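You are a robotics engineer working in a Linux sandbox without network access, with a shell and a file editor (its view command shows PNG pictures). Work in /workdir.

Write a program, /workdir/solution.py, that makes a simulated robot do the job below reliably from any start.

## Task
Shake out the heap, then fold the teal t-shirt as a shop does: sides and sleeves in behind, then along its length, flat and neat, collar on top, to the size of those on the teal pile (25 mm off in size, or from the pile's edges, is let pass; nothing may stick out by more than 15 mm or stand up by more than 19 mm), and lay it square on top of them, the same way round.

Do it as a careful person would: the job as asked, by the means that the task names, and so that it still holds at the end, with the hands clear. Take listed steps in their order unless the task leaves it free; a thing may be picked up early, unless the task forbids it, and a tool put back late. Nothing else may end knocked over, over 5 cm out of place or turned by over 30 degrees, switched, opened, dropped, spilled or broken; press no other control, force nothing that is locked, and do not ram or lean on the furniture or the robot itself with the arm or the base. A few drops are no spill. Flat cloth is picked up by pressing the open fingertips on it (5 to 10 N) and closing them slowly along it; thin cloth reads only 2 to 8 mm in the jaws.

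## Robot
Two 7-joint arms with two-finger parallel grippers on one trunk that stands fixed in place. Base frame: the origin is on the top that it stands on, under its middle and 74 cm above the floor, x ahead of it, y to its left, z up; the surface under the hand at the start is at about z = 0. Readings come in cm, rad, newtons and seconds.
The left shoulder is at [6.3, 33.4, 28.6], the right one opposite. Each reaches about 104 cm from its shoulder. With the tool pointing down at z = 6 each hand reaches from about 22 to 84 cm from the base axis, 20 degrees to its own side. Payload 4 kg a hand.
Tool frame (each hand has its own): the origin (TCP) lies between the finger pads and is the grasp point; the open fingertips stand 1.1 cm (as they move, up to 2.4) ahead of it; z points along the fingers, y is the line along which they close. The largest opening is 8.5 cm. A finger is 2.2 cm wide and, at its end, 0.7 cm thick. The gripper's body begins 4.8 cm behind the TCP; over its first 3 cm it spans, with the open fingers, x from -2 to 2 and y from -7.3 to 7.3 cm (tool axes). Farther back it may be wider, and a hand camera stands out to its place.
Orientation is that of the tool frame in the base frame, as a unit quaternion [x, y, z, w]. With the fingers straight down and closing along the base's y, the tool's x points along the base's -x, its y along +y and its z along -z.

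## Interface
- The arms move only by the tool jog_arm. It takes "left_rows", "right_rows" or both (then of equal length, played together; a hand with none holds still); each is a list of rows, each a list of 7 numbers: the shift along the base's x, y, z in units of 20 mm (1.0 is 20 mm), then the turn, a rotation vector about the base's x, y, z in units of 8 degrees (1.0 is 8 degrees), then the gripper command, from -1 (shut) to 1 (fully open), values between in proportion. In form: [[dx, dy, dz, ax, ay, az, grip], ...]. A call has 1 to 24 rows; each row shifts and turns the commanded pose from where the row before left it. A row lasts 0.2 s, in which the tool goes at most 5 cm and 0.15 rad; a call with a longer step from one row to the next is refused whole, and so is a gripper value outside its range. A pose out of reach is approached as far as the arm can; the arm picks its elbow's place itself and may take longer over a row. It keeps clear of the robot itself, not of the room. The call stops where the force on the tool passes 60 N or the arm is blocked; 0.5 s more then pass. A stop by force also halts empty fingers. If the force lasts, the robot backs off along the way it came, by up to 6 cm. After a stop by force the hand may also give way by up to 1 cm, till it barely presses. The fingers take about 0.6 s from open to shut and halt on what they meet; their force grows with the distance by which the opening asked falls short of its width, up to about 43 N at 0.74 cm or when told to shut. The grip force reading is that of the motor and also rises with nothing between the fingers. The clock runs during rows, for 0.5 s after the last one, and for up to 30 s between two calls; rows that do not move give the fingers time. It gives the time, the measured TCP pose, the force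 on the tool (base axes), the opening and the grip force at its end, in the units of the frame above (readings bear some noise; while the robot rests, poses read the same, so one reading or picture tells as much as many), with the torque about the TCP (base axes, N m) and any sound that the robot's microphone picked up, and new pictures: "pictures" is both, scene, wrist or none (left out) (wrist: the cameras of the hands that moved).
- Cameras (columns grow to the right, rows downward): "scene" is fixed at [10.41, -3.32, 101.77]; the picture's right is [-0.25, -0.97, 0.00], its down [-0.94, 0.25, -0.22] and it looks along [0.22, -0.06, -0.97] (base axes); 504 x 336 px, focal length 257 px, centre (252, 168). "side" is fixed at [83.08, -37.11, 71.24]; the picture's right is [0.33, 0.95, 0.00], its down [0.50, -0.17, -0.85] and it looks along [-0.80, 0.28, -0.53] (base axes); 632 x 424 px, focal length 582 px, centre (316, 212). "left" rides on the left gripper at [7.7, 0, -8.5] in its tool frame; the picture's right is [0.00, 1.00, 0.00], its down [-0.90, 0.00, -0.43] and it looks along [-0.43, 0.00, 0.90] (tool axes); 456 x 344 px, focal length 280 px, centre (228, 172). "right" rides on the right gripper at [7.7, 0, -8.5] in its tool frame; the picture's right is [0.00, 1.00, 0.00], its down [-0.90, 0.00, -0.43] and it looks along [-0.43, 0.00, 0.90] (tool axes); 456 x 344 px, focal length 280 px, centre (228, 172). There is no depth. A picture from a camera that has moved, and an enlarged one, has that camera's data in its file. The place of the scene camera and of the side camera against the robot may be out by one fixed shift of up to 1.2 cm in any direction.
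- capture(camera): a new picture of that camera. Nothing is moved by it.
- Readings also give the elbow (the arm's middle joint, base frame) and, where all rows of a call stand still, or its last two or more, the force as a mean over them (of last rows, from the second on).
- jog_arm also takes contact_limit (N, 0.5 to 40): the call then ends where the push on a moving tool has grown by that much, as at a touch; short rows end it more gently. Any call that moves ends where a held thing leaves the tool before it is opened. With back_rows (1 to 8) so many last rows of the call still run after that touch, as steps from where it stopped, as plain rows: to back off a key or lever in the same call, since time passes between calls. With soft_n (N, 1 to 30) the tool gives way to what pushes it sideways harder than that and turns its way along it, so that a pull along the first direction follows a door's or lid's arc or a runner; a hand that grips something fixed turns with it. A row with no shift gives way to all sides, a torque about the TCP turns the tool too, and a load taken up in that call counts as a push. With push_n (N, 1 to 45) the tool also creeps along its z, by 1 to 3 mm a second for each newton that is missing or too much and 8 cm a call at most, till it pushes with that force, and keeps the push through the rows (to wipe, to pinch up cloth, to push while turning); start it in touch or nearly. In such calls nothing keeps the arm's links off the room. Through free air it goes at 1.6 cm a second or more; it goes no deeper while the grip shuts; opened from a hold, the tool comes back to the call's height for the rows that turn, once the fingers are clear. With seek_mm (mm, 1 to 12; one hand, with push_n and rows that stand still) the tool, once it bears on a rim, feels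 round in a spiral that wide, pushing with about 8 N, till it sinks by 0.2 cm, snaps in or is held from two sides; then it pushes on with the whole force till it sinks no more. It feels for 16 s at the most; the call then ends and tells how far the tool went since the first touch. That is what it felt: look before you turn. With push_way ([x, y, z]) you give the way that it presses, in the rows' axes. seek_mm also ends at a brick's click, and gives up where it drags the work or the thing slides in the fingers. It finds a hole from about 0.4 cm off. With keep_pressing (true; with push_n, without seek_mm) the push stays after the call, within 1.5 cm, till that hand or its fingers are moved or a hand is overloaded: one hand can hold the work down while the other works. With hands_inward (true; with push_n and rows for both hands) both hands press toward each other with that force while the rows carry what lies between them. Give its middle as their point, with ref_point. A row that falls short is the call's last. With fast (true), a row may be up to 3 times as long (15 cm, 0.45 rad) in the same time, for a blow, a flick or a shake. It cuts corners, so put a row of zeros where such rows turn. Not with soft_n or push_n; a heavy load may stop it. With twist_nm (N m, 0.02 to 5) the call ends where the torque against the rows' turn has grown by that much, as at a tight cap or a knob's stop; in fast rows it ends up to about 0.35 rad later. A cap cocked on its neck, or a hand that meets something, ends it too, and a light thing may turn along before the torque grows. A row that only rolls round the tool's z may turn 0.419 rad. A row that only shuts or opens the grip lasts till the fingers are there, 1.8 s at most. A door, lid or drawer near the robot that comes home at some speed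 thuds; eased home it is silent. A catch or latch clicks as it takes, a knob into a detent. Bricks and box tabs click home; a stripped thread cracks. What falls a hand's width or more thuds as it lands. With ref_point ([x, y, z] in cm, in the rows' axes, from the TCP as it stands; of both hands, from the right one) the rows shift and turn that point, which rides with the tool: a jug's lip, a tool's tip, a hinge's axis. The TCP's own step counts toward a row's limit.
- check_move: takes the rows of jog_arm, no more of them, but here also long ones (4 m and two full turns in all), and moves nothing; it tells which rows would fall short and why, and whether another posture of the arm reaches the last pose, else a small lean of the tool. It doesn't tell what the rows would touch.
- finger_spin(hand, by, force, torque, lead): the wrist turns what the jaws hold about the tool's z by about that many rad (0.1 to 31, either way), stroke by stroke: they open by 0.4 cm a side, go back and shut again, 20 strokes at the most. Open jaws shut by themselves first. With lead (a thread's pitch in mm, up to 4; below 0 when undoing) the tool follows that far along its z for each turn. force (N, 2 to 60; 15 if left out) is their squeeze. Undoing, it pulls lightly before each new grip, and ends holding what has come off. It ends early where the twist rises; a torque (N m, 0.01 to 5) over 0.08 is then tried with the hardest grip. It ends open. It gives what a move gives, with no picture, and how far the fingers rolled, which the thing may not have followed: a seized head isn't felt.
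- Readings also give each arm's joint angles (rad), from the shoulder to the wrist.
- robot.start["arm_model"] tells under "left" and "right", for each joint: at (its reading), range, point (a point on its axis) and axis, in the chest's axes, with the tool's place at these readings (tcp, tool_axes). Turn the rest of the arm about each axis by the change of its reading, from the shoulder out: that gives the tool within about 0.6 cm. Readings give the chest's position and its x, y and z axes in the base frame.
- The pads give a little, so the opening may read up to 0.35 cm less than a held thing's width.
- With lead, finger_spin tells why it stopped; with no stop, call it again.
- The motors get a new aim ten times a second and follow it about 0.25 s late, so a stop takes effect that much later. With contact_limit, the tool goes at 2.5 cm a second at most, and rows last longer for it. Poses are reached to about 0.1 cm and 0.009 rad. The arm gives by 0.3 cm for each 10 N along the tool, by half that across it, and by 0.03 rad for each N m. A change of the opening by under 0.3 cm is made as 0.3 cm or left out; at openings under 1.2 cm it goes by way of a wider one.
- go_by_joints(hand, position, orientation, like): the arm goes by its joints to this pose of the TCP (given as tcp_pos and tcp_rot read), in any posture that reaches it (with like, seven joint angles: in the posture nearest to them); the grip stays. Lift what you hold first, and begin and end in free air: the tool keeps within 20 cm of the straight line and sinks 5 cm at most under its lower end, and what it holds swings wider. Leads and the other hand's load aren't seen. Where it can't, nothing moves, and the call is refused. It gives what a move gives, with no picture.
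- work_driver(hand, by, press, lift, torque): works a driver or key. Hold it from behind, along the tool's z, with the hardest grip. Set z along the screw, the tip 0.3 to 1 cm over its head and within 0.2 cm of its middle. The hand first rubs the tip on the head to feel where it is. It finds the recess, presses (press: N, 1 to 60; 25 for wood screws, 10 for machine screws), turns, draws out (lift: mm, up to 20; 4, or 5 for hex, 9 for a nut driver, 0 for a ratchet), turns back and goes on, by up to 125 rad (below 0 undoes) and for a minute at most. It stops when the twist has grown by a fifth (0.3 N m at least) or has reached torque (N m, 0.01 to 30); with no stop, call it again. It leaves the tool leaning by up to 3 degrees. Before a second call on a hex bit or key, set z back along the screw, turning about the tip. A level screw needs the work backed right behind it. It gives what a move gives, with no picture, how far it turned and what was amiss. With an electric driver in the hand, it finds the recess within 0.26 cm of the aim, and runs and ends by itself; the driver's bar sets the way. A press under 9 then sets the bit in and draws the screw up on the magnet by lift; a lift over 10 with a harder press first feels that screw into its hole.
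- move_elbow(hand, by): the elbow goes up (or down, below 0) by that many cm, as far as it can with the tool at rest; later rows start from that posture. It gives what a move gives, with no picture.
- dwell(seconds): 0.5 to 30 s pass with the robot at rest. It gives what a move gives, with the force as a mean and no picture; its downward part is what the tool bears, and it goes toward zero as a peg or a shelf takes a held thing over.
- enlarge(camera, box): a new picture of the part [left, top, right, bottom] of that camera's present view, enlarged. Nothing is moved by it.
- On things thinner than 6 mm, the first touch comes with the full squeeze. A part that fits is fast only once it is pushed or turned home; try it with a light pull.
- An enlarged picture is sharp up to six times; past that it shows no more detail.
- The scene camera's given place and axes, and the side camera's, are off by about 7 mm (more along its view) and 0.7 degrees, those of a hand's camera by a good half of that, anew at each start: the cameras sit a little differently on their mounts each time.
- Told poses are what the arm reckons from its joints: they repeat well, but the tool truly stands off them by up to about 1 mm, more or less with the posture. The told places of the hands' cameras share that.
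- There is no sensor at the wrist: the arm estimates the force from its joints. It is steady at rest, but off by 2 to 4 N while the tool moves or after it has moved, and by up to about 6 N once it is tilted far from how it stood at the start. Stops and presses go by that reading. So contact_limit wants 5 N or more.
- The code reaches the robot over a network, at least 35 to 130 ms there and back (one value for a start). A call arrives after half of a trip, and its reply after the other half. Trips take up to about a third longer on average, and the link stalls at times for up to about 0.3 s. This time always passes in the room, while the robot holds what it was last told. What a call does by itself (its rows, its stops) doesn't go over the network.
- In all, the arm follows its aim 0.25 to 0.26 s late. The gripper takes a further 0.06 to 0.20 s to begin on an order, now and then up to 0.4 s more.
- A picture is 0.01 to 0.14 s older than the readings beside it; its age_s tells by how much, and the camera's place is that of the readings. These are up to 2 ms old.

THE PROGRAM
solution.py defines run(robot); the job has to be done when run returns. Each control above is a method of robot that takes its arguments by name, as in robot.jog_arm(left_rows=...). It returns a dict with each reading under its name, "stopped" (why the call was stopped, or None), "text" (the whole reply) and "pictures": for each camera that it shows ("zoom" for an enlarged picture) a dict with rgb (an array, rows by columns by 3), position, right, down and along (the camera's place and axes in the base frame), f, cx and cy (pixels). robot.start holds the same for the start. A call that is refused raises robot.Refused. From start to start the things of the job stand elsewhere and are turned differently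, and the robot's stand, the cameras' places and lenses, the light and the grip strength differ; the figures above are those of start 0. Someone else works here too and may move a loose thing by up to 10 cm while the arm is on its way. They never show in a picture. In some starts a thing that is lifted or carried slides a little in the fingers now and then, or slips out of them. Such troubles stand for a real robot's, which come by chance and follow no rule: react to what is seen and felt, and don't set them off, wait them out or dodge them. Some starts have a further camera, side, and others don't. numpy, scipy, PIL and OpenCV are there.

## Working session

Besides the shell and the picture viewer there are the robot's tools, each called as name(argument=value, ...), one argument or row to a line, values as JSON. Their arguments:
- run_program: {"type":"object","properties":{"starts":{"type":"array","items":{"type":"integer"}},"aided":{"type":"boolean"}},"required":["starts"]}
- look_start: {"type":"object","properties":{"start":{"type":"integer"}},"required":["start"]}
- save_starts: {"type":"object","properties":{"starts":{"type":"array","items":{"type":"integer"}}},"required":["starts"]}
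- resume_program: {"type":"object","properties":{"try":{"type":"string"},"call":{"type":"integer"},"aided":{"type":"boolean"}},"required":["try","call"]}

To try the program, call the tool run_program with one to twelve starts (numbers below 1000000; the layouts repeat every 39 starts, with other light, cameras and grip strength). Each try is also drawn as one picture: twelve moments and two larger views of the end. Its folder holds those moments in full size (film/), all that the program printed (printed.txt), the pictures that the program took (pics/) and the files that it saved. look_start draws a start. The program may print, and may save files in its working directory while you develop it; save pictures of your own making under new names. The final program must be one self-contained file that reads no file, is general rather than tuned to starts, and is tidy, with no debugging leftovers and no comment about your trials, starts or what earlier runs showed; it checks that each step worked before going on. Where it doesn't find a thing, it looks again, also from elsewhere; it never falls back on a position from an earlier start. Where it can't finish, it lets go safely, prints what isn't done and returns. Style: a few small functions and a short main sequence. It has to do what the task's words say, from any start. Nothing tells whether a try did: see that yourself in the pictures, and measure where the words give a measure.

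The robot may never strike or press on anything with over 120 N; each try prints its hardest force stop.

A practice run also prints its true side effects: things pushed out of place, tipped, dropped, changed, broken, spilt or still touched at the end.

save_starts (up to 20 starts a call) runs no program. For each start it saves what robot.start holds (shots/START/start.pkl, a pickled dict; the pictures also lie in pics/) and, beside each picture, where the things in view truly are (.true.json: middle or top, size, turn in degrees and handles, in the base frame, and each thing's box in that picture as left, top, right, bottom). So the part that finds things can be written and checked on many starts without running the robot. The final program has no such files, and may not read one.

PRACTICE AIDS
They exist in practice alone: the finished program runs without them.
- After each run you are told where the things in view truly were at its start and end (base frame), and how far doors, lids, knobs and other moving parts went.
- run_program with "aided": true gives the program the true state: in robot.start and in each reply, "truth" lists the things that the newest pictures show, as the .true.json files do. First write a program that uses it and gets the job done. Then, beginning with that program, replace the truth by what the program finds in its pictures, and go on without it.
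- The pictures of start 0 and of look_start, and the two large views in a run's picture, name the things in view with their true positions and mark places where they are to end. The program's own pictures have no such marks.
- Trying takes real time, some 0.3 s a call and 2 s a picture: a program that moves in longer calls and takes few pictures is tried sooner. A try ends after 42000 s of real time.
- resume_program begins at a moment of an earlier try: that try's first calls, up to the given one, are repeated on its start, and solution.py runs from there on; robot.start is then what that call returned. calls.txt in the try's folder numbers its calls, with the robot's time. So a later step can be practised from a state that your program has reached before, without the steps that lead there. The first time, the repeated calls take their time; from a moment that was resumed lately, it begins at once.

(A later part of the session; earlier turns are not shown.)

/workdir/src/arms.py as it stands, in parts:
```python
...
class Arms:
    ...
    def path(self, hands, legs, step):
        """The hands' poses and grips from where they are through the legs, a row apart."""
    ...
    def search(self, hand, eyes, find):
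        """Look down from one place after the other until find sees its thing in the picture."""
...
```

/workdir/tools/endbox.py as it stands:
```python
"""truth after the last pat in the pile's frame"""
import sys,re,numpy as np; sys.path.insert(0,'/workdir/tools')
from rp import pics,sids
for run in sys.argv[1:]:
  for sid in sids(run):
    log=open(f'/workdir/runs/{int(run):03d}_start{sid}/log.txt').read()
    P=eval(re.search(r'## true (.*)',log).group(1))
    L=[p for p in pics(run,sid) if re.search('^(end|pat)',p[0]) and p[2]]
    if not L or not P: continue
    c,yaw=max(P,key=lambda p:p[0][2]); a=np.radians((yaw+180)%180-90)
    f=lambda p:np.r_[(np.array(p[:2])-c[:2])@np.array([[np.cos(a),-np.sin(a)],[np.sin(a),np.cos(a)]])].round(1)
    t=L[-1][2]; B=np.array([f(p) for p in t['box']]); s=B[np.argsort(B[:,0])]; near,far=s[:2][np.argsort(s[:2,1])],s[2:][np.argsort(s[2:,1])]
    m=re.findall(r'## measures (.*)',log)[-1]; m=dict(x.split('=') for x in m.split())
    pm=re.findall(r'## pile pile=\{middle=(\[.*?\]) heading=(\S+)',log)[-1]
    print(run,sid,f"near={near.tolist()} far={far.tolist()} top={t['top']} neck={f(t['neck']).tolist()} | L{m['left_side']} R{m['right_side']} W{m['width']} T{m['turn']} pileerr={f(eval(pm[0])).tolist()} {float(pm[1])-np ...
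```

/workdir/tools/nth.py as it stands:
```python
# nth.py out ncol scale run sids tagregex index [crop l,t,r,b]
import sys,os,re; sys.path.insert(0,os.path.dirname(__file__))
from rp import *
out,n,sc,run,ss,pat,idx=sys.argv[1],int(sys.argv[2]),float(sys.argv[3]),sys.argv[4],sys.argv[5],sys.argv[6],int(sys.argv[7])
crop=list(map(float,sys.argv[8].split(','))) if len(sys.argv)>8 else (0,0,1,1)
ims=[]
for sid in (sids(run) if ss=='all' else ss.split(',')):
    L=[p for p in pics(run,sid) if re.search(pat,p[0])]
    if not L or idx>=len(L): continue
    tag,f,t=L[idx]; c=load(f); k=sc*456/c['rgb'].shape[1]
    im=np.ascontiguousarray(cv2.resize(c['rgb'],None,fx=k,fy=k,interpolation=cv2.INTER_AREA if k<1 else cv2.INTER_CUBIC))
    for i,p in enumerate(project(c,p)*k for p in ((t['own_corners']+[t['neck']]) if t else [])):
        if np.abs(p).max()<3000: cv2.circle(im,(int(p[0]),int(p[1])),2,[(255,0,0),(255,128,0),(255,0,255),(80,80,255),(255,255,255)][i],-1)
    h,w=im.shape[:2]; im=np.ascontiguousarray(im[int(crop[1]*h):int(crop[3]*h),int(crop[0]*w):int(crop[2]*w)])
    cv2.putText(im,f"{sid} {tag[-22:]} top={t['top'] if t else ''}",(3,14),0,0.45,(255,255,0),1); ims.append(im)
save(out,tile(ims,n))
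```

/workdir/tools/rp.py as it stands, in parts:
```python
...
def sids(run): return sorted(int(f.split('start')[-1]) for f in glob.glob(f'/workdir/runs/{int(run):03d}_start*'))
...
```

run_program(
  starts=[158,159,162,163,164,166,169,177,178,182,186,193],
  aided=true,
)

```text
start 158: the program ran to its end; ended at 484 s after 195 calls; force stops 0; side effects: none; picture: runs/022_start158/film.png
truly, at the start (base frame, cm): teal t-shirt middle [21.3, 5.7, 4.4], its own corners (two of the hem, then the upper outer ends) [[30.7, 6.4, 0.4], [20.2, 3.8, 0.2], [29.5, 18.5, 1.2], [28.1, -0.4, 0.1]], the middle of its top edge [10.3, 9.0, 0.4], 12% lying open; folded teal t-shirt middle [46.4, 39.9, 2.9], turned 94.0 degrees; folded teal t-shirt middle [44.7, 40.2, 0.9], turned 91.0 degrees
truly, at the end (base frame, cm): teal t-shirt middle [49.2, 40.9, 5.0], its own corners (two of the hem, then the upper outer ends) [[35.5, 36.6, 4.3], [35.7, 52.5, 4.4], [40.5, 39.5, 5.1], [41.8, 44.9, 5.0]], the middle of its top edge [31.4, 39.8, 4.1], 28% lying open
Not done: the left side is off by 2.7

start 159: the program ran to its end; ended at 476 s after 197 calls; force stops 0; side effects: none; picture: runs/022_start159/film.png
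truly, at the start (base frame, cm): teal t-shirt middle [27.3, 5.3, 4.4], its own corners (two of the hem, then the upper outer ends) [[36.6, 6.3, 0.4], [26.2, 3.3, 0.2], [35.0, 18.3, 1.2], [34.3, -0.6, 0.1]], the middle of its top edge [16.1, 8.2, 0.4], 12% lying open; folded teal t-shirt middle [48.7, 39.5, 2.9], turned 86.0 degrees; folded teal t-shirt middle [47.1, 40.9, 0.9], turned 83.0 degrees
truly, at the end (base frame, cm): teal t-shirt middle [52.1, 40.1, 5.1], its own corners (two of the hem, then the upper outer ends) [[37.8, 36.5, 4.1], [40.3, 53.0, 4.1], [43.0, 40.8, 4.5], [44.8, 44.5, 6.3]], the middle of its top edge [34.4, 39.9, 4.1], 28% lying open
Not done: the left side is off by 2.5

start 162: the program ran to its end; ended at 461 s after 190 calls; force stops 0; side effects: none; picture: runs/022_start162/film.png
truly, at the start (base frame, cm): teal t-shirt middle [25.0, 5.4, 4.4], its own corners (two of the hem, then the upper outer ends) [[34.4, 5.2, 0.4], [23.7, 3.6, 0.2], [34.3, 17.3, 1.2], [31.2, -1.3, 0.1]], the middle of its top edge [14.3, 9.6, 0.4], 12% lying open; folded teal t-shirt middle [52.2, 39.5, 2.9], turned 91.0 degrees; folded teal t-shirt middle [50.4, 40.1, 0.9], turned 89.0 degrees
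truly, at the end (base frame, cm): teal t-shirt middle [54.9, 41.2, 5.0], its own corners (two of the hem, then the upper outer ends) [[42.1, 36.0, 4.3], [45.5, 53.8, 3.8], [43.2, 44.2, 4.2], [45.3, 45.2, 5.3]], the middle of its top edge [35.9, 40.9, 4.1], 30% lying open
Not done: the left side is off by 2.7; the turn is off by 6.0

start 163: the program ran to its end; ended at 431 s after 186 calls; force stops 0; side effects: none; picture: runs/022_start163/film.png
truly, at the start (base frame, cm): teal t-shirt middle [21.0, -4.1, 4.4], its own corners (two of the hem, then the upper outer ends) [[30.4, -3.1, 0.4], [19.9, -6.0, 0.2], [28.8, 8.9, 1.2], [27.9, -10.0, 0.1]], the middle of its top edge [9.8, -1.0, 0.4], 12% lying open; folded teal t-shirt middle [44.4, 30.3, 2.9], turned 96.0 degrees; folded teal t-shirt middle [42.8, 30.3, 0.9], turned 93.0 degrees
truly, at the end (base frame, cm): teal t-shirt middle [47.8, 30.4, 5.0], its own corners (two of the hem, then the upper outer ends) [[37.0, 21.4, 4.1], [36.1, 43.7, 3.8], [41.3, 30.8, 4.4], [35.8, 29.3, 4.2]], the middle of its top edge [28.4, 29.1, 4.1], 32% lying open
Not done: the width is off by 2.9

start 164: the program ran to its end; ended at 440 s after 188 calls; force stops 0; side effects: none; picture: runs/022_start164/film.png
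truly, at the start (base frame, cm): teal t-shirt middle [57.8, -12.2, 4.4], its own corners (two of the hem, then the upper outer ends) [[57.0, -2.8, 0.3], [59.6, -13.2, 0.2], [45.2, -4.2, 1.2], [63.7, -5.3, 0.1]], the middle of its top edge [54.6, -23.1, 0.5], 12% lying open
truly, at the end (base frame, cm): teal t-shirt middle [52.6, 38.1, 4.9], its own corners (two of the hem, then the upper outer ends) [[39.3, 33.4, 4.1], [41.4, 53.3, 1.2], [42.3, 41.4, 4.4], [42.3, 39.2, 5.2]], the middle of its top edge [34.1, 35.7, 4.1], 31% lying open
Not done: the left side is off by 3.5; the width is off by 3.3; the outline is off by 1.8

start 166: the program ran to its end; ended at 437 s after 185 calls; force stops 0; side effects: none; picture: runs/022_start166/film.png
truly, at the start (base frame, cm): teal t-shirt middle [23.7, -15.8, 4.4], its own corners (two of the hem, then the upper outer ends) [[32.9, -13.8, 0.3], [22.8, -17.8, 0.2], [30.2, -2.1, 1.2], [31.2, -20.9, 0.1]], the middle of its top edge [12.3, -13.9, 0.4], 12% lying open; folded teal t-shirt middle [41.9, 19.5, 2.9], turned 92.0 degrees; folded teal t-shirt middle [40.1, 20.1, 0.9], turned 89.0 degrees
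truly, at the end (base frame, cm): teal t-shirt middle [44.9, 18.7, 5.0], its own corners (two of the hem, then the upper outer ends) [[29.5, 13.6, 4.1], [32.3, 29.5, 4.5], [36.0, 17.2, 4.7], [37.9, 25.0, 6.1]], the middle of its top edge [26.8, 18.1, 4.1], 28% lying open
The shirt lies folded on the pile.

start 169: the program ran to its end; ended at 450 s after 185 calls; force stops 0; side effects: none; picture: runs/022_start169/film.png
truly, at the start (base frame, cm): teal t-shirt middle [53.2, -28.9, 4.4], its own corners (two of the hem, then the upper outer ends) [[54.0, -38.2, 0.3], [51.4, -27.8, 0.2], [65.7, -36.9, 1.2], [47.3, -35.7, 0.1]], the middle of its top edge [56.4, -17.9, 0.5], 12% lying open; folded teal t-shirt middle [49.8, 22.3, 2.9], turned 97.0 degrees; folded teal t-shirt middle [48.1, 22.3, 0.9], turned 94.0 degrees
truly, at the end (base frame, cm): teal t-shirt middle [52.8, 21.8, 5.0], its own corners (two of the hem, then the upper outer ends) [[43.2, 14.4, 4.1], [40.7, 33.1, 4.6], [43.8, 21.7, 4.6], [41.6, 23.7, 5.2]], the middle of its top edge [34.1, 17.8, 4.1], 31% lying open
Not done: the right side is off by 3.6; the width is off by 2.5

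start 177: the program ran to its end; ended at 498 s after 203 calls; force stops 0; side effects: none; picture: runs/022_start177/film.png
truly, at the start (base frame, cm): teal t-shirt middle [22.0, -16.5, 4.4], its own corners (two of the hem, then the upper outer ends) [[31.3, -18.2, 0.4], [20.5, -18.1, 0.2], [33.1, -6.2, 1.2], [27.1, -24.1, 0.1]], the middle of its top edge [12.2, -10.5, 0.4], 12% lying open; folded teal t-shirt middle [39.0, 20.0, 2.9], turned 86.0 degrees
truly, at the end (base frame, cm): teal t-shirt middle [42.3, 17.1, 4.9], its own corners (two of the hem, then the upper outer ends) [[31.2, 10.2, 4.2], [28.8, 27.9, 4.3], [33.1, 17.1, 4.7], [32.2, 17.1, 4.6]], the middle of its top edge [24.1, 15.3, 4.1], 29% lying open
Not done: the right side is off by 4.1; the turn is off by 7.3; the outline is off by 2.2

start 178: the program ran to its end; ended at 473 s after 194 calls; force stops 0; side effects: none; picture: runs/022_start178/film.png
truly, at the start (base frame, cm): teal t-shirt middle [23.0, -16.1, 4.4], its own corners (two of the hem, then the upper outer ends) [[32.0, -13.3, 0.4], [22.4, -18.2, 0.2], [28.0, -1.8, 1.2], [31.0, -20.5, 0.1]], the middle of its top edge [11.5, -15.4, 0.4], 12% lying open; folded teal t-shirt middle [40.2, 19.7, 2.9], turned 90.0 degrees; folded teal t-shirt middle [38.5, 20.5, 0.9], turned 88.0 degrees
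truly, at the end (base frame, cm): teal t-shirt middle [42.5, 18.1, 4.9], its own corners (two of the hem, then the upper outer ends) [[30.6, 4.1, 0.7], [29.4, 27.5, 4.3], [33.6, 19.2, 4.5], [31.8, 19.8, 4.4]], the middle of its top edge [23.7, 17.1, 4.1], 31% lying open
The shirt lies folded on the pile.

start 182: the program ran to its end; ended at 492 s after 199 calls; force stops 0; side effects: none; picture: runs/022_start182/film.png
truly, at the start (base frame, cm): teal t-shirt middle [26.1, 4.7, 4.4], its own corners (two of the hem, then the upper outer ends) [[35.5, 4.0, 0.4], [24.7, 3.0, 0.2], [36.1, 16.1, 1.2], [31.8, -2.3, 0.1]], the middle of its top edge [15.7, 9.7, 0.4], 12% lying open; folded teal t-shirt middle [50.7, 39.2, 2.9], turned 89.0 degrees; folded teal t-shirt middle [48.9, 40.1, 0.9], turned 87.0 degrees
truly, at the end (base frame, cm): teal t-shirt middle [52.9, 41.0, 4.9], its own corners (two of the hem, then the upper outer ends) [[39.5, 33.6, 4.1], [40.9, 53.7, 3.9], [43.0, 42.8, 4.4], [42.7, 42.1, 4.8]], the middle of its top edge [33.9, 40.9, 4.1], 30% lying open
The shirt lies folded on the pile.

start 186: the program ran to its end; ended at 455 s after 189 calls; force stops 0; side effects: none; picture: runs/022_start186/film.png
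truly, at the start (base frame, cm): teal t-shirt middle [28.5, -6.2, 4.4], its own corners (two of the hem, then the upper outer ends) [[37.6, -3.8, 0.4], [27.7, -8.3, 0.2], [34.3, 7.8, 1.2], [36.2, -11.0, 0.1]], the middle of its top edge [17.1, -4.9, 0.4], 12% lying open; folded teal t-shirt middle [48.3, 29.9, 2.9], turned 81.0 degrees; folded teal t-shirt middle [46.9, 31.1, 0.9], turned 79.0 degrees
truly, at the end (base frame, cm): teal t-shirt middle [51.3, 30.1, 4.8], its own corners (two of the hem, then the upper outer ends) [[38.9, 26.5, 4.1], [40.9, 43.0, 4.1], [41.5, 32.6, 4.1], [42.5, 32.3, 4.9]], the middle of its top edge [32.7, 31.2, 4.1], 32% lying open
The shirt lies folded on the pile.

start 193: the program ran to its end; ended at 428 s after 186 calls; force stops 0; side effects: none; picture: runs/022_start193/film.png
truly, at the start (base frame, cm): teal t-shirt middle [22.5, -5.5, 4.4], its own corners (two of the hem, then the upper outer ends) [[31.1, -1.6, 0.4], [22.1, -7.6, 0.2], [25.9, 9.3, 1.2], [31.0, -8.8, 0.1]], the middle of its top edge [11.0, -6.1, 0.4], 12% lying open; folded teal t-shirt middle [42.2, 29.5, 2.9], turned 91.0 degrees; folded teal t-shirt middle [40.4, 30.1, 0.9], turned 89.0 degrees
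truly, at the end (base frame, cm): teal t-shirt middle [44.4, 30.2, 5.1], its own corners (two of the hem, then the upper outer ends) [[32.6, 23.9, 4.9], [33.0, 38.1, 4.3], [36.6, 29.9, 4.4], [37.5, 31.7, 6.1]], the middle of its top edge [25.6, 30.4, 4.1], 29% lying open
The shirt lies folded on the pile.
```

```bash
cd /workdir; python tools/outline.py 22; python tools/endbox.py 22 | cut -c1-250; for d in runs/022*; do echo == $d; grep -h "^## \(half\|strip\|packet\|skew\|TROUBLE\|SNAG\|SHORT\)" $d/log.txt | cut -c1-220; grep "^## took" $d/log.txt | sed 's/## took widths=//; s/ forces.*//' | tr '\n' ' '; echo; done
```

```text
158 L [16.1 15.9 15.2 14.5 14.  13.2 12.9] R [13.5 13.4 13.2 13.2 13.4 13.8 14.2] W 30.4 pile [ 13.2 -13.6]
159 L [15.6 15.9 15.9 15.1 14.4 13.2 13. ] R [13.4 13.4 13.4 13.1 13.8 14.1 14. ] W 30.0 pile [ 13.4 -13.6]
162 L [15.4 16.6 17.4 16.4 15.5 14.5 13.6] R [13.9 13.6 13.5 13.2 12.9 12.8 13. ] W 31.2 pile [ 13.6 -13.8]
163 L [15.4 15.2 15.  15.2 14.8 14.4 13.6] R [14.2 15.  16.  16.  15.6 15.2 14.6] W 31.4 pile [ 13.5 -14. ]
164 L [14.4 14.5 16.8 16.  15.2 14.8 13.8] R [14.1 14.1 14.  13.9 13.8 13.6 13. ] W 30.9 pile [ 13.  -13.6]
166 L [13.4 13.1 13.1 13.  12.9 13.  13.1] R [13.4 14.1 14.2 14.5 14.6 14.6 15.2] W 28.6 pile [ 13.4 -13.2]
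169 L [13.5 13.2 13.2 13.2 13.4 13.9 13.4] R [16.2 16.9 16.5 16.1 15.4 14.9 14.1] W 30.8 pile [ 13.5 -13.6]
177 L [13.6 13.5 13.2 13.  12.9 12.8 13. ] R [15.6 16.2 16.9 17.  17.1 15.6 14.6] W 30.8 pile [ 13.4 -13.6]
178 L [13.6 13.5 13.2 13.  12.9 12.8 13. ] R [15.4 16.2 16.6 16.5 16.  15.2 15. ] W 30.2 pile [ 13.4 -13.6]
182 L [16.2 16.5 16.2 15.8 15.2 14.6 13.5] R [13.6 13.6 13.6 13.4 13.2 13.2 13.4] W 30.1 pile [ 13.5 -13.9]
186 L [14.8 15.1 15.8 15.5 14.9 14.4 13.9] R [15.2 15.8 15.6 15.6 15.4 15.  15. ] W 31.5 pile [ 13.4 -14. ]
193 L [15.2 15.1 14.9 14.5 13.5 12.9 12.9] R [13.4 13.4 14.  14.1 13.6 13.8 13.5] W 29.4 pile [ 13.1 -13.5]
22 158 near=[[-15.0, -11.2], [-12.9, 16.3]] far=[[17.9, -14.2], [19.1, 11.5]] top=6.9 neck=[-15.0, 0.9] | L2.71 R-0.19 W1.61 T-3.18 pileerr=[0.8, -0.1] 0.1
22 159 near=[[-15.5, -8.6], [-11.9, 15.5]] far=[[18.5, -14.2], [19.2, 11.8]] top=7.4 neck=[-14.3, -0.6] | L2.53 R-0.07 W1.25 T-1.9 pileerr=[0.8, -0.3] -0.1
22 162 near=[[-16.3, -10.6], [-13.4, 15.7]] far=[[17.5, -13.4], [20.3, 11.9]] top=7.3 neck=[-16.3, 1.7] | L2.65 R-0.85 W1.5 T-6.05 pileerr=[-0.1, 0.0] -1.0
22 163 near=[[-14.9, -12.3], [-13.5, 15.2]] far=[[19.8, -13.7], [20.0, 11.8]] top=7.2 neck=[-16.0, 0.5] | L0.79 R2.39 W2.87 T-2.52 pileerr=[0.3, 0.2] -0.4
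22 164 near=[[-15.0, -13.8], [-14.9, 14.2]] far=[[18.7, -12.2], [19.3, 13.7]] top=7.2 neck=[-15.6, -0.6] | L3.54 R0.34 W3.28 T-1.08 pileerr=[0.2, 1.0] 0.2
22 166 near=[[-14.6, -11.9], [-13.5, 12.8]] far=[[17.0, -16.3], [19.2, 10.6]] top=7.0 neck=[-15.1, -0.9] | L-0.53 R1.07 W-0.66 T-2.4 pileerr=[1.0, -0.5] -1.4
22 169 near=[[-14.2, -15.3], [-15.8, 10.7]] far=[[20.5, -12.9], [18.5, 12.7]] top=7.1 neck=[-16.1, -2.6] | L-0.14 R3.56 W2.52 T4.2 pileerr=[0.4, 0.3] -1.4
22 177 near=[[-12.6, -15.9], [-15.2, 8.1]] far=[[21.2, -13.4], [16.3, 11.9]] top=7.1 neck=[-14.5, -5.7] | L-1.11 R4.09 W2.09 T7.34 pileerr=[0.8, -0.2] -0.1
22 178 near=[[-16.0, -13.5], [-15.2, 11.7]] far=[[19.2, -13.9], [17.3, 12.9]] top=7.0 neck=[-16.5, -2.6] | L-0.5 R2.3 W1.2 T1.39 pileerr=[0.8, 0.1] -0.0
22 182 near=[[-13.1, -13.5], [-15.6, 14.8]] far=[[18.6, -12.2], [18.6, 13.1]] top=6.9 neck=[-16.8, 1.4] | L2.05 R-0.85 W0.9 T0.55 pileerr=[-0.2, 0.2] 1.0
22 186 near=[[-13.8, -14.3], [-16.1, 12.8]] far=[[20.0, -13.4], [18.0, 14.7]] top=7.1 neck=[-15.6, -1.2] | L1.23 R1.63 W2.26 T4.11 pileerr=[0.2, 0.6] 0.7
22 193 near=[[-14.6, -11.5], [-14.6, 15.7]] far=[[17.6, -13.4], [18.0, 13.0]] top=7.2 neck=[-16.6, 1.2] | L0.97 R0.47 W0.53 T-0.41 pileerr=[0.1, -0.1] 0.2
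== runs/022_start158
## half near=[-12.7, -15.4] edges=[[18.7, 35.5], [66.7, 20.9]]
## strip box={middle=[25.6, -19.6, 0.0] heading=86.07 length=69.13 width=26.38} sides=[[-3.7, 21.8], [-2.3, 22.9], [14.4, 23.7], [-0.4, 24.2], [-0.2, 24.5]]
## packet box={middle=[37.8, -8.2, 0.0] heading=77.62 length=34.32 width=26.26}
## skew skew=-1.0 lean=-2.3 square=-3.36 half=9.82 reach=83.75
[847.0, 70.0] [22.0, 33.0] [37.0, 33.0] [37.0, 37.0] [30.0, 33.0] [48.0, 48.0] [85.0, 85.0] 
== runs/022_start159
## half near=[-12.7, -14.3] edges=[[17.5, 35.3], [66.1, 21.2]]
## strip box={middle=[30.1, -20.2, 0.0] heading=86.46 length=69.33 width=25.89} sides=[[-2.2, 22.7], [-1.5, 24.0], [8.1, 24.4], [-0.2, 24.7], [0.2, 24.8]]
## packet box={middle=[38.5, -8.9, 0.0] heading=81.87 length=34.87 width=26.3}
## skew skew=-0.4 lean=-1.76 square=-10.35 half=9.84 reach=84.22
[848.0, 51.0] [27.0, 32.0] [32.0, 32.0] [32.0, 32.0] [24.0, 32.0] [35.0, 35.0] [81.0, 84.0] 
== runs/022_start162
## half near=[-12.7, -15.3] edges=[[18.3, 34.7], [66.0, 19.9]]
## strip box={middle=[29.9, -19.6, 0.0] heading=87.53 length=68.88 width=25.52} sides=[[-1.6, 23.0], [-1.0, 24.2], [10.3, 24.7], [0.3, 25.2], [0.5, 25.1]]
## packet box={middle=[37.4, -9.1, 0.0] heading=80.42 length=37.18 width=27.37}
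## skew skew=-1.45 lean=-2.8 square=-8.56 half=10.39 reach=85.85
[852.0, 64.0] [32.0, 32.0] [28.0, 32.0] [32.0, 36.0] [24.0, 40.0] [24.0, 20.0] [80.0, 88.0] 
== runs/022_start163
## half near=[-11.9, -12.3] edges=[[17.9, 34.9], [65.7, 22.9]]
## strip box={middle=[25.1, -27.4, 0.0] heading=88.59 length=68.56 width=26.46} sides=[[-2.0, 23.0], [-1.6, 23.9], [12.3, 24.0], [-0.2, 25.3], [-0.4, 25.4]]
## packet box={middle=[37.2, -8.3, 0.0] heading=81.16 length=36.78 width=28.17}
## skew skew=-0.78 lean=-0.75 square=1.52 half=10.56 reach=74.33
[848.0, 64.0] [31.0, 25.0] [28.0, 20.0] [28.0, 31.0] [25.0, 31.0] [28.0, 25.0] [73.0, 67.0] 
== runs/022_start164
## half near=[-12.4, -13.9] edges=[[18.2, 35.2], [65.7, 20.4]]
## strip box={middle=[30.0, -20.1, 0.0] heading=86.12 length=68.33 width=26.06} sides=[[-3.0, 22.5], [-1.9, 23.6], [11.5, 24.4], [0.2, 24.9], [0.1, 25.3]]
## packet box={middle=[38.3, -9.2, 0.0] heading=80.34 length=34.92 width=26.81}
## skew skew=-1.15 lean=-2.36 square=-6.35 half=10.15 reach=83.15
[851.0, 53.0] [30.0, 30.0] [34.0, 30.0] [34.0, 34.0] [23.0, 34.0] [23.0, 23.0] [84.0, 80.0] 
== runs/022_start166
## half near=[-12.7, -14.4] edges=[[18.0, 34.5], [65.4, 21.9]]
## strip box={middle=[24.6, -39.6, 0.0] heading=87.66 length=68.48 width=26.24} sides=[[-0.1, 25.2], [-0.2, 25.4], [17.6, 25.7], [-0.4, 25.3], [0.1, 25.3]]
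## packet box={middle=[36.1, -19.7, 0.0] heading=80.54 length=34.67 width=26.68}
## skew skew=-1.92 lean=-0.42 square=-2.72 half=9.57 reach=63.8
[848.0, 49.0] [32.0, 23.0] [40.0, 32.0] [29.0, 32.0] [20.0, 36.0] [52.0, 20.0] [88.0, 79.0] 
== runs/022_start169
## half near=[-12.1, -12.7] edges=[[18.3, 34.2], [65.2, 21.6]]
## strip box={middle=[31.5, -34.2, 0.0] heading=91.15 length=68.02 width=26.33} sides=[[0.2, 24.8], [0.3, 25.6], [8.0, 25.4], [-0.2, 25.9], [-0.1, 25.7]]
## packet box={middle=[40.2, -16.1, 0.0] heading=82.76 length=36.33 width=27.88}
## skew skew=0.8 lean=1.27 square=5.97 half=10.46 reach=71.14
[851.0, 97.0] [32.0, 29.0] [36.0, 32.0] [32.0, 32.0] [25.0, 36.0] [21.0, 29.0] [68.0, 76.0] 
== runs/022_start177
## half near=[-12.1, -13.6] edges=[[18.1, 35.4], [66.3, 22.0]]
## strip box={middle=[22.9, -37.8, 0.0] heading=86.94 length=69.08 width=25.79} sides=[[-0.1, 25.2], [0.1, 25.4], [17.1, 25.7], [-0.1, 25.5], [0.3, 25.4]]
## packet box={middle=[38.4, -19.6, 0.0] heading=77.96 length=35.85 width=27.56}
## skew skew=1.32 lean=2.8 square=-0.33 half=10.29 reach=62.59
[852.0, 64.0] [28.0, 28.0] [40.0, 32.0] [24.0, 36.0] [36.0, 36.0] [24.0, 40.0] [24.0, 28.0] [72.0, 96.0] 
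== runs/022_start178
## half near=[-12.5, -14.6] edges=[[17.6, 35.3], [65.7, 21.7]]
## strip box={middle=[24.4, -39.1, 0.0] heading=86.88 length=68.17 width=26.54} sides=[[-0.1, 25.5], [-0.1, 25.9], [14.1, 26.1], [-0.2, 25.7], [0.1, 25.4]]
## packet box={middle=[39.0, -18.1, 0.0] heading=80.54 length=35.21 width=28.51}
## skew skew=0.28 lean=1.84 square=1.66 half=10.69 reach=63.32
[851.0, 53.0] [29.0, 29.0] [44.0, 33.0] [40.0, 35.0] [24.0, 35.0] [33.0, 35.0] [79.0, 88.0] 
== runs/022_start182
## half near=[-12.8, -15.3] edges=[[18.2, 35.8], [66.9, 21.1]]
## strip box={middle=[28.8, -19.6, 0.0] heading=87.35 length=69.41 width=26.35} sides=[[-3.1, 22.1], [-2.2, 23.0], [6.6, 24.0], [0.2, 24.7], [-0.1, 25.1]]
## packet box={middle=[40.5, -10.5, 0.0] heading=71.57 length=36.33 width=27.13}
## skew skew=-0.37 lean=-1.85 square=-6.46 half=10.12 reach=85.05
[851.0, 76.0] [31.0, 25.0] [39.0, 31.0] [25.0, 31.0] [36.0, 31.0] [25.0, 39.0] [25.0, 45.0] [81.0, 87.0] 
== runs/022_start186
## half near=[-13.6, -16.8] edges=[[18.2, 35.4], [66.0, 20.9]]
## strip box={middle=[32.8, -27.4, 0.0] heading=88.49 length=68.53 width=27.99} sides=[[-1.0, 26.3], [-0.9, 26.8], [10.7, 26.6], [0.3, 26.7], [0.4, 25.9]]
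## packet box={middle=[39.2, -8.9, 0.0] heading=85.24 length=36.35 width=28.83}
## skew skew=-0.16 lean=-0.43 square=-11.67 half=11.16 reach=76.45
[846.0, 51.0] [27.0, 27.0] [39.0, 39.0] [35.0, 39.0] [20.0, 23.0] [35.0, 23.0] [82.0, 74.0] 
== runs/022_start193
## half near=[-9.8, -15.6] edges=[[18.0, 35.5], [66.3, 21.3]]
## strip box={middle=[24.9, -29.3, 0.0] heading=86.33 length=69.17 width=27.28} sides=[[-0.7, 23.9], [-1.3, 24.2], [18.2, 24.5], [-0.5, 24.7], [0.4, 24.7]]
## packet box={middle=[35.6, -10.4, 0.0] heading=81.25 length=34.62 width=27.21}
## skew skew=-1.67 lean=-1.35 square=-4.12 half=9.96 reach=72.18
[852.0, 56.0] [28.0, 32.0] [36.0, 28.0] [28.0, 32.0] [24.0, 36.0] [32.0, 20.0] [76.0, 76.0] 
```

View /workdir/view/a.png

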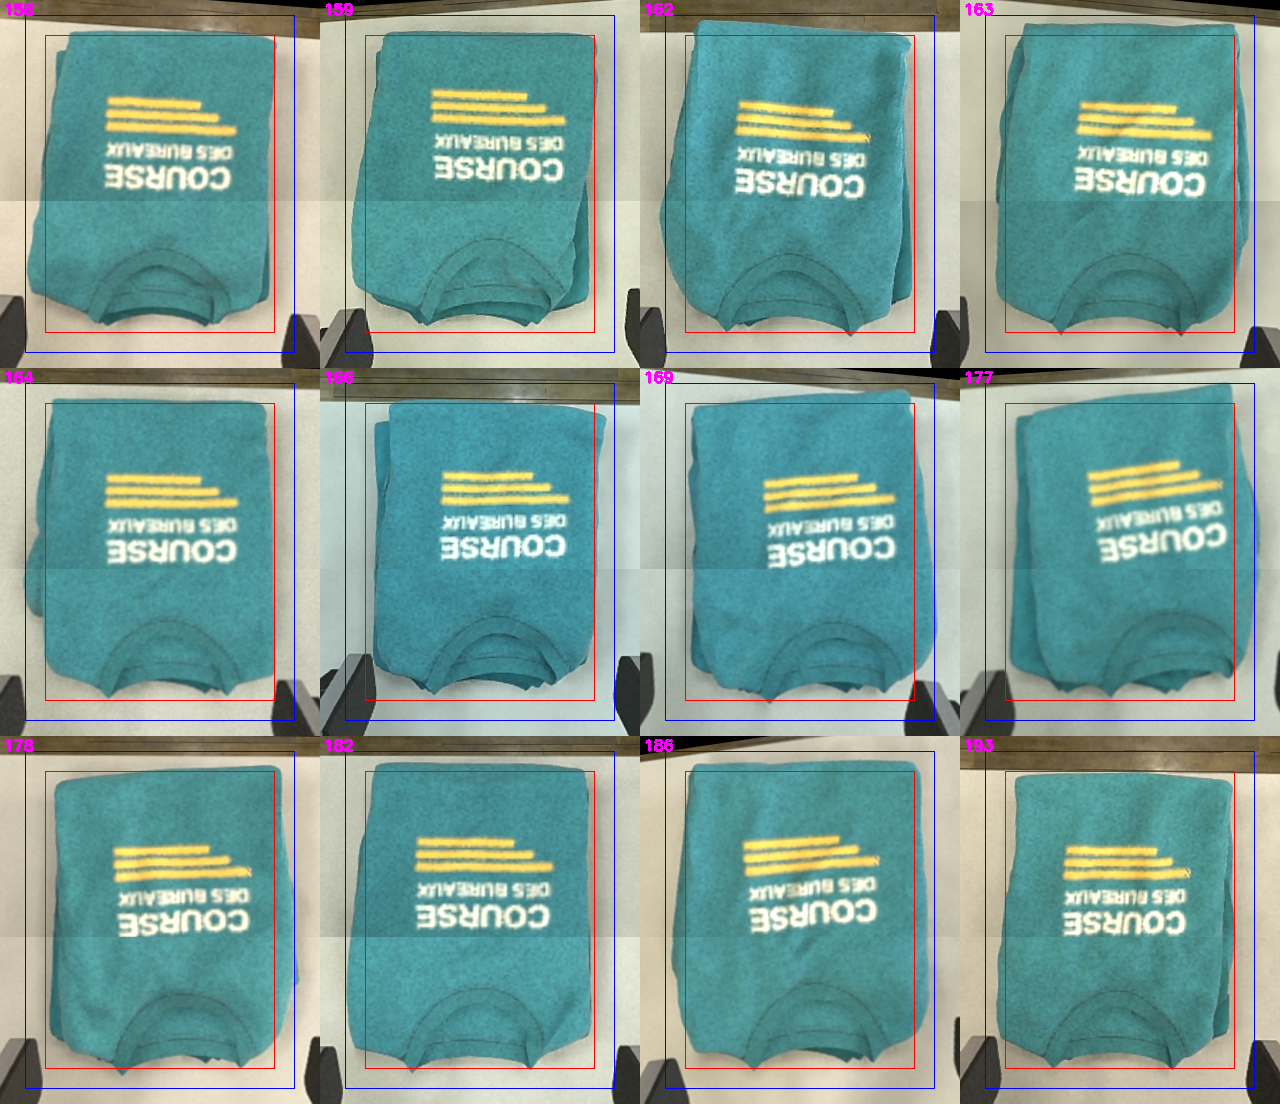

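```bash
cd /workdir; cat > tools/trace.py <<'E'
"""trace.py RUN: neck and hem corners relative to the fingertips' line through the lay"""
import sys,re,json,numpy as np
sys.path.insert(0,'/workdir/tools')
from rp import sids
run=sys.argv[1]
for sid in sids(run):
    log=open(f'/workdir/runs/{int(run):03d}_start{sid}/log.txt').read()
    print('==',sid,re.findall(r'## skew (.*)',log)[-1:]); last=None
    tr=eval(re.findall(r'## true (.*)',log)[-1])
    pm=re.findall(r'## pile pile=\{middle=(\[.*?\]) heading=(\S+)',log)[-1]; c=np.array(eval(pm[0])); a=np.radians(float(pm[1]))
    E=np.array([np.cos(a),np.sin(a),0]); V=np.array([-E[1],E[0],0])
    seen=0
    for l in log.splitlines():
        m=re.findall(r'\| (\[.*?\]) F',l)
        if len(m)==2: last=np.array([json.loads(x) for x in m])
        m=re.match(r'\d+ PIC (\S+) (\[\[.*?\]\]) neck (\[.*?\])',l)
        if m and re.search('check_packet|note_scene|^pat_flat',m.group(1)):
            P=np.array(json.loads(m.group(2))+[json.loads(m.group(3))])
            if 'check' in m.group(1):
                b=re.findall(r'## packet box=\{middle=(\[.*?\]) heading=(\S+)',log)[-1]; o=np.array(eval(b[0])); h=np.radians(float(b[1])); e=np.array([np.cos(h),np.sin(h),0]); v=-np.array([-e[1],e[0],0])
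            else: o,e,v=c,E,V
            if 'pat' in m.group(1):
                seen+=1
                if seen>1: continue
            f=lambda p:np.round([(p-o)@e,(p-o)@v,p[2]],1).tolist()
            print(f'  {m.group(1)[:20]:20s} tcp',*([f(last[0]),f(last[1])] if 'note' in m.group(1) else []),'hems',f(P[0]),f(P[1]),'sleeves',f(P[2]),f(P[3]),'neck',f(P[4]))
E
python tools/trace.py 22
```

```text
== 158 ['skew=-1.0 lean=-2.3 square=-3.36 half=9.82 reach=83.75']
  check_packet-look_le tcp hems [-15.7, -3.2, 1.3] [-14.5, 2.6, 0.4] sleeves [-2.7, -6.5, 1.6] [-2.2, 8.2, 1.3] neck [-15.5, 0.2, 0.2]
  lay_on_pile-note_sce tcp [-14.8, 12.1, 43.5] [-17.8, -8.5, 43.0] hems [-17.6, -2.2, 12.0] [-15.4, 12.3, 10.4] sleeves [-15.6, 0.6, 17.0] [-17.0, 8.5, 21.8] neck [-20.1, 1.8, 9.0]
  lay_on_pile-note_sce tcp [17.0, 9.4, 8.0] [13.1, -11.6, 8.1] hems [-11.5, -2.1, 4.2] [-10.5, 13.1, 4.4] sleeves [-6.4, 0.3, 5.8] [-4.6, 5.4, 5.7] neck [-15.8, 1.7, 4.1]
  pat_flat-survey_left tcp hems [-11.6, -2.4, 4.4] [-10.5, 13.1, 4.4] sleeves [-6.5, 0.1, 5.7] [-4.6, 5.3, 5.7] neck [-15.8, 1.1, 4.1]
== 159 ['skew=-0.4 lean=-1.76 square=-10.35 half=9.84 reach=84.22']
  check_packet-look_le tcp hems [-14.8, -5.2, 1.7] [-13.7, 2.7, 0.4] sleeves [-1.8, -8.0, 1.3] [-1.8, 7.7, 1.4] neck [-15.1, 0.4, 0.2]
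  lay_on_pile-note_sce tcp [-15.1, 11.6, 44.0] [-17.6, -9.2, 43.6] hems [-19.7, -3.4, 13.0] [-16.1, 14.0, 11.8] sleeves [-16.9, 0.7, 18.0] [-17.5, 5.5, 21.0] neck [-22.4, 2.0, 9.5]
  lay_on_pile-note_sce tcp [16.6, 9.6, 8.0] [13.6, -11.3, 8.3] hems [-11.4, -3.2, 4.8] [-9.5, 13.1, 4.1] sleeves [-6.5, 0.9, 5.1] [-5.3, 4.9, 7.4] neck [-15.9, 1.3, 4.1]
  pat_flat-survey_left tcp hems [-11.0, -3.8, 4.8] [-9.5, 13.2, 4.1] sleeves [-6.3, 0.7, 5.0] [-4.9, 4.7, 7.1] neck [-14.7, 0.3, 4.1]
== 162 ['skew=-1.45 lean=-2.8 square=-8.56 half=10.39 reach=85.85']
  check_packet-look_le tcp hems [-12.7, -2.2, 2.2] [-10.5, 5.3, 0.9] sleeves [-3.0, -6.7, 1.9] [-3.9, 9.1, 1.2] neck [-16.4, 0.8, 0.2]
  lay_on_pile-note_sce tcp [-15.0, 13.0, 46.2] [-18.1, -8.8, 45.8] hems [-18.9, -3.0, 16.4] [-15.1, 15.1, 14.9] sleeves [-18.3, 5.5, 16.8] [-18.3, 6.2, 20.1] neck [-20.6, 0.8, 9.7]
  lay_on_pile-note_sce tcp [18.1, 10.0, 8.2] [14.0, -12.3, 7.9] hems [-9.6, -3.0, 4.8] [-6.7, 14.2, 4.2] sleeves [-8.9, 5.4, 5.1] [-7.0, 5.7, 6.6] neck [-17.2, 1.9, 4.1]
  pat_flat-survey_left tcp hems [-9.3, -3.8, 4.8] [-6.6, 14.3, 4.4] sleeves [-8.7, 5.1, 5.4] [-6.5, 5.6, 6.7] neck [-15.9, 1.5, 4.1]
== 163 ['skew=-0.78 lean=-0.75 square=1.52 half=10.56 reach=74.33']
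  check_packet-look_le tcp hems [-12.6, -4.3, 1.9] [-11.9, 9.2, 0.9] sleeves [-2.0, -4.6, 2.3] [-2.8, 9.4, 0.8] neck [-16.2, 1.2, 0.2]
  lay_on_pile-note_sce tcp [-15.9, 11.3, 46.1] [-17.1, -10.6, 45.8] hems [-16.7, -6.9, 15.2] [-15.9, 14.1, 15.7] sleeves [-15.3, 0.8, 19.5] [-19.9, 1.9, 18.6] neck [-20.6, 1.0, 10.0]
  lay_on_pile-note_sce tcp [17.7, 10.3, 8.0] [14.3, -11.0, 8.3] hems [-8.2, -8.1, 4.1] [-7.2, 13.9, 4.0] sleeves [-3.4, 0.7, 4.4] [-9.1, -0.2, 4.8] neck [-16.7, 0.5, 4.1]
  pat_flat-survey_left tcp hems [-8.1, -8.2, 4.1] [-7.2, 13.9, 4.0] sleeves [-3.4, 0.6, 4.4] [-8.9, -0.3, 4.6] neck [-16.4, 0.2, 4.1]
== 164 ['skew=-1.15 lean=-2.36 square=-6.35 half=10.15 reach=83.15']
  check_packet-look_le tcp hems [-14.3, -3.6, 1.5] [-13.7, 5.3, 0.7] sleeves [-2.4, -7.6, 1.6] [-4.0, 8.4, 1.3] neck [-16.8, 0.2, 0.2]
  lay_on_pile-note_sce tcp [-14.9, 12.4, 44.1] [-17.9, -8.7, 43.8] hems [-19.0, -2.0, 13.2] [-15.5, 14.3, 12.9] sleeves [-16.6, 4.1, 16.4] [-16.7, 3.3, 17.5] neck [-22.0, 1.0, 8.7]
  lay_on_pile-note_sce tcp [17.1, 9.9, 8.2] [11.7, -10.2, 7.5] hems [-10.4, -3.3, 4.1] [-8.6, 15.5, 1.8] sleeves [-7.4, 3.9, 4.9] [-7.7, 2.0, 5.6] neck [-16.6, -0.2, 4.1]
  pat_flat-survey_left tcp hems [-10.1, -3.9, 4.1] [-8.6, 15.5, 1.8] sleeves [-7.4, 3.8, 4.8] [-7.4, 1.4, 5.9] neck [-15.8, -1.5, 4.1]
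== 166 ['skew=-1.92 lean=-0.42 square=-2.72 half=9.57 reach=63.8']
  check_packet-look_le tcp hems [-15.5, -4.3, 1.7] [-9.0, 9.4, 2.0] sleeves [-2.9, -6.9, 1.3] [-2.6, 8.1, 1.3] neck [-15.5, 0.0, 0.2]
  lay_on_pile-note_sce tcp [-15.8, 10.2, 43.9] [-16.6, -9.7, 43.8] hems [-17.2, -5.0, 12.0] [-16.7, 9.9, 13.8] sleeves [-16.0, -2.6, 18.4] [-18.9, 5.7, 21.6] neck [-19.1, -1.7, 9.0]
  lay_on_pile-note_sce tcp [16.5, 9.4, 8.1] [14.8, -10.1, 8.2] hems [-13.3, -5.2, 4.3] [-10.2, 10.7, 5.0] sleeves [-6.7, -1.7, 5.0] [-4.8, 6.1, 6.7] neck [-16.2, -0.7, 4.1]
  pat_flat-survey_left tcp hems [-13.2, -5.2, 4.2] [-10.3, 10.7, 4.9] sleeves [-6.8, -1.7, 4.9] [-4.9, 6.1, 6.7] neck [-16.1, -0.7, 4.1]
== 169 ['skew=0.8 lean=1.27 square=5.97 half=10.46 reach=71.14']
  check_packet-look_le tcp hems [-9.7, -1.6, 1.9] [-13.1, 8.4, 0.8] sleeves [-3.2, -4.7, 1.0] [-3.9, 9.4, 1.1] neck [-16.4, 0.5, 0.2]
  lay_on_pile-note_sce tcp [-16.6, 9.3, 45.6] [-16.4, -12.7, 45.4] hems [-14.3, -6.2, 15.7] [-16.6, 8.2, 15.0] sleeves [-19.3, 0.2, 18.2] [-19.8, 3.5, 18.7] neck [-20.1, -2.5, 8.8]
  lay_on_pile-note_sce tcp [16.6, 10.5, 8.1] [15.2, -10.9, 8.4] hems [-8.0, -7.2, 4.3] [-8.4, 10.7, 5.2] sleeves [-7.5, 0.1, 4.9] [-8.7, 2.7, 6.5] neck [-17.6, -2.2, 4.1]
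  pat_flat-survey_left tcp hems [-7.7, -7.6, 4.1] [-8.5, 10.6, 5.2] sleeves [-7.3, -0.2, 4.8] [-8.4, 2.0, 6.4] neck [-16.5, -3.2, 4.1]
== 177 ['skew=1.32 lean=2.8 square=-0.33 half=10.29 reach=62.59']
  check_packet-look_le tcp hems [-12.3, -3.8, 0.9] [-13.6, 3.4, 0.8] sleeves [-2.1, -6.3, 1.9] [-2.1, 9.8, 1.3] neck [-15.8, 0.2, 0.2]
  lay_on_pile-note_sce tcp [-17.3, 7.3, 45.1] [-15.3, -14.0, 44.9] hems [-16.7, -9.3, 14.6] [-17.4, 5.7, 12.7] sleeves [-17.2, -3.9, 19.0] [-19.2, -1.4, 19.4] neck [-20.7, -5.0, 10.0]
  lay_on_pile-note_sce tcp [15.9, 10.2, 8.0] [16.7, -10.7, 8.3] hems [-7.8, -10.0, 4.5] [-11.4, 6.7, 4.3] sleeves [-6.2, -3.3, 5.2] [-7.2, -3.2, 5.2] neck [-15.3, -5.1, 4.1]
  pat_flat-survey_left tcp hems [-7.8, -10.0, 4.5] [-11.4, 6.7, 4.3] sleeves [-6.4, -3.4, 5.1] [-7.2, -3.2, 5.0] neck [-15.3, -5.1, 4.1]
== 178 ['skew=0.28 lean=1.84 square=1.66 half=10.69 reach=63.32']
  check_packet-look_le tcp hems [-11.8, -4.8, 1.7] [-12.8, 5.8, 0.6] sleeves [-3.6, -5.4, 1.6] [-2.3, 8.9, 1.3] neck [-16.2, 0.9, 0.2]
  lay_on_pile-note_sce tcp [-16.9, 8.9, 44.4] [-15.9, -13.3, 44.2] hems [-16.5, -12.6, 12.1] [-18.0, 5.6, 12.5] sleeves [-16.3, -4.0, 19.6] [-20.4, 2.1, 19.5] neck [-20.9, -3.2, 8.5]
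  lay_on_pile-note_sce tcp [15.9, 10.6, 8.2] [15.9, -11.2, 8.4] hems [-10.4, -15.8, 0.8] [-11.0, 7.2, 4.5] sleeves [-7.3, -0.4, 5.0] [-9.0, 0.1, 5.3] neck [-17.4, -2.5, 4.1]
  pat_flat-survey_left tcp hems [-10.4, -15.7, 0.8] [-11.0, 7.2, 4.4] sleeves [-7.4, -0.4, 4.9] [-9.0, 0.1, 5.2] neck [-17.3, -2.5, 4.1]
== 182 ['skew=-0.37 lean=-1.85 square=-6.46 half=10.12 reach=85.05']
  check_packet-look_le tcp hems [-13.0, -3.4, 0.4] [-13.1, 4.0, 0.6] sleeves [-4.3, -6.3, 1.4] [-2.8, 9.1, 1.2] neck [-16.1, 0.1, 0.2]
  lay_on_pile-note_sce tcp [-15.2, 11.9, 45.3] [-17.5, -9.5, 44.9] hems [-18.4, -4.3, 14.0] [-15.5, 13.4, 13.5] sleeves [-16.0, 3.5, 16.6] [-17.1, 2.8, 17.2] neck [-20.6, 2.4, 8.7]
  lay_on_pile-note_sce tcp [17.4, 9.9, 8.0] [14.3, -11.7, 8.0] hems [-11.1, -5.0, 4.1] [-9.5, 13.9, 4.4] sleeves [-7.6, 3.5, 4.4] [-8.1, 2.5, 5.2] neck [-17.3, 2.4, 4.1]
  pat_flat-survey_left tcp hems [-10.5, -5.5, 4.1] [-9.5, 13.9, 4.3] sleeves [-7.5, 3.4, 4.4] [-8.0, 2.4, 5.3] neck [-16.4, 1.7, 4.1]
== 186 ['skew=-0.16 lean=-0.43 square=-11.67 half=11.16 reach=76.45']
  check_packet-look_le tcp hems [-13.6, -5.4, 1.0] [-9.0, 8.9, 0.9] sleeves [-3.8, -5.3, 1.6] [-3.0, 4.0, 1.1] neck [-16.4, 0.3, 0.2]
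  lay_on_pile-note_sce tcp [-15.7, 11.4, 45.6] [-16.8, -11.6, 45.3] hems [-16.7, -5.1, 14.8] [-18.0, 12.0, 15.8] sleeves [-19.5, 4.5, 16.5] [-19.0, 2.3, 19.9] neck [-21.0, 0.5, 9.2]
  lay_on_pile-note_sce tcp [17.3, 10.9, 8.1] [14.4, -11.5, 8.4] hems [-8.3, -5.7, 4.1] [-9.2, 11.3, 4.3] sleeves [-8.9, 1.8, 5.9] [-6.5, 1.3, 4.8] neck [-17.1, -0.2, 4.1]
  pat_flat-survey_left tcp hems [-8.1, -5.5, 4.1] [-9.1, 11.2, 4.3] sleeves [-7.7, 0.7, 5.7] [-6.2, 1.0, 5.0] neck [-15.7, -1.6, 4.1]
== 193 ['skew=-1.67 lean=-1.35 square=-4.12 half=9.96 reach=72.18']
  check_packet-look_le tcp hems [-14.6, -3.9, 0.4] [-11.9, 1.2, 0.3] sleeves [-4.8, -5.0, 1.5] [-2.8, 6.2, 1.3] neck [-15.4, -0.9, 0.2]
  lay_on_pile-note_sce tcp [-15.4, 11.3, 43.8] [-17.0, -9.2, 43.6] hems [-16.7, -4.1, 12.2] [-15.8, 7.3, 13.4] sleeves [-15.3, 0.2, 17.6] [-16.3, 4.5, 20.5] neck [-19.5, 0.8, 8.4]
  lay_on_pile-note_sce tcp [17.0, 9.7, 8.0] [13.6, -10.4, 8.3] hems [-10.0, -5.0, 4.9] [-8.2, 8.4, 5.1] sleeves [-5.8, 0.5, 4.4] [-5.0, 2.3, 7.3] neck [-16.8, 1.8, 4.1]
  pat_flat-survey_left tcp hems [-9.9, -5.1, 4.9] [-8.3, 8.4, 4.9] sleeves [-5.7, 0.4, 4.4] [-4.8, 2.1, 7.3] neck [-16.6, 1.5, 4.1]
```

```bash
cd /workdir; python tools/nth.py view/a.png 4 0.9 22 all check_packet 0; python tools/nth.py view/b.png 4 0.9 22 all note_scene 0 0.1,0,0.7,0.7
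```

```text
(no output)
```

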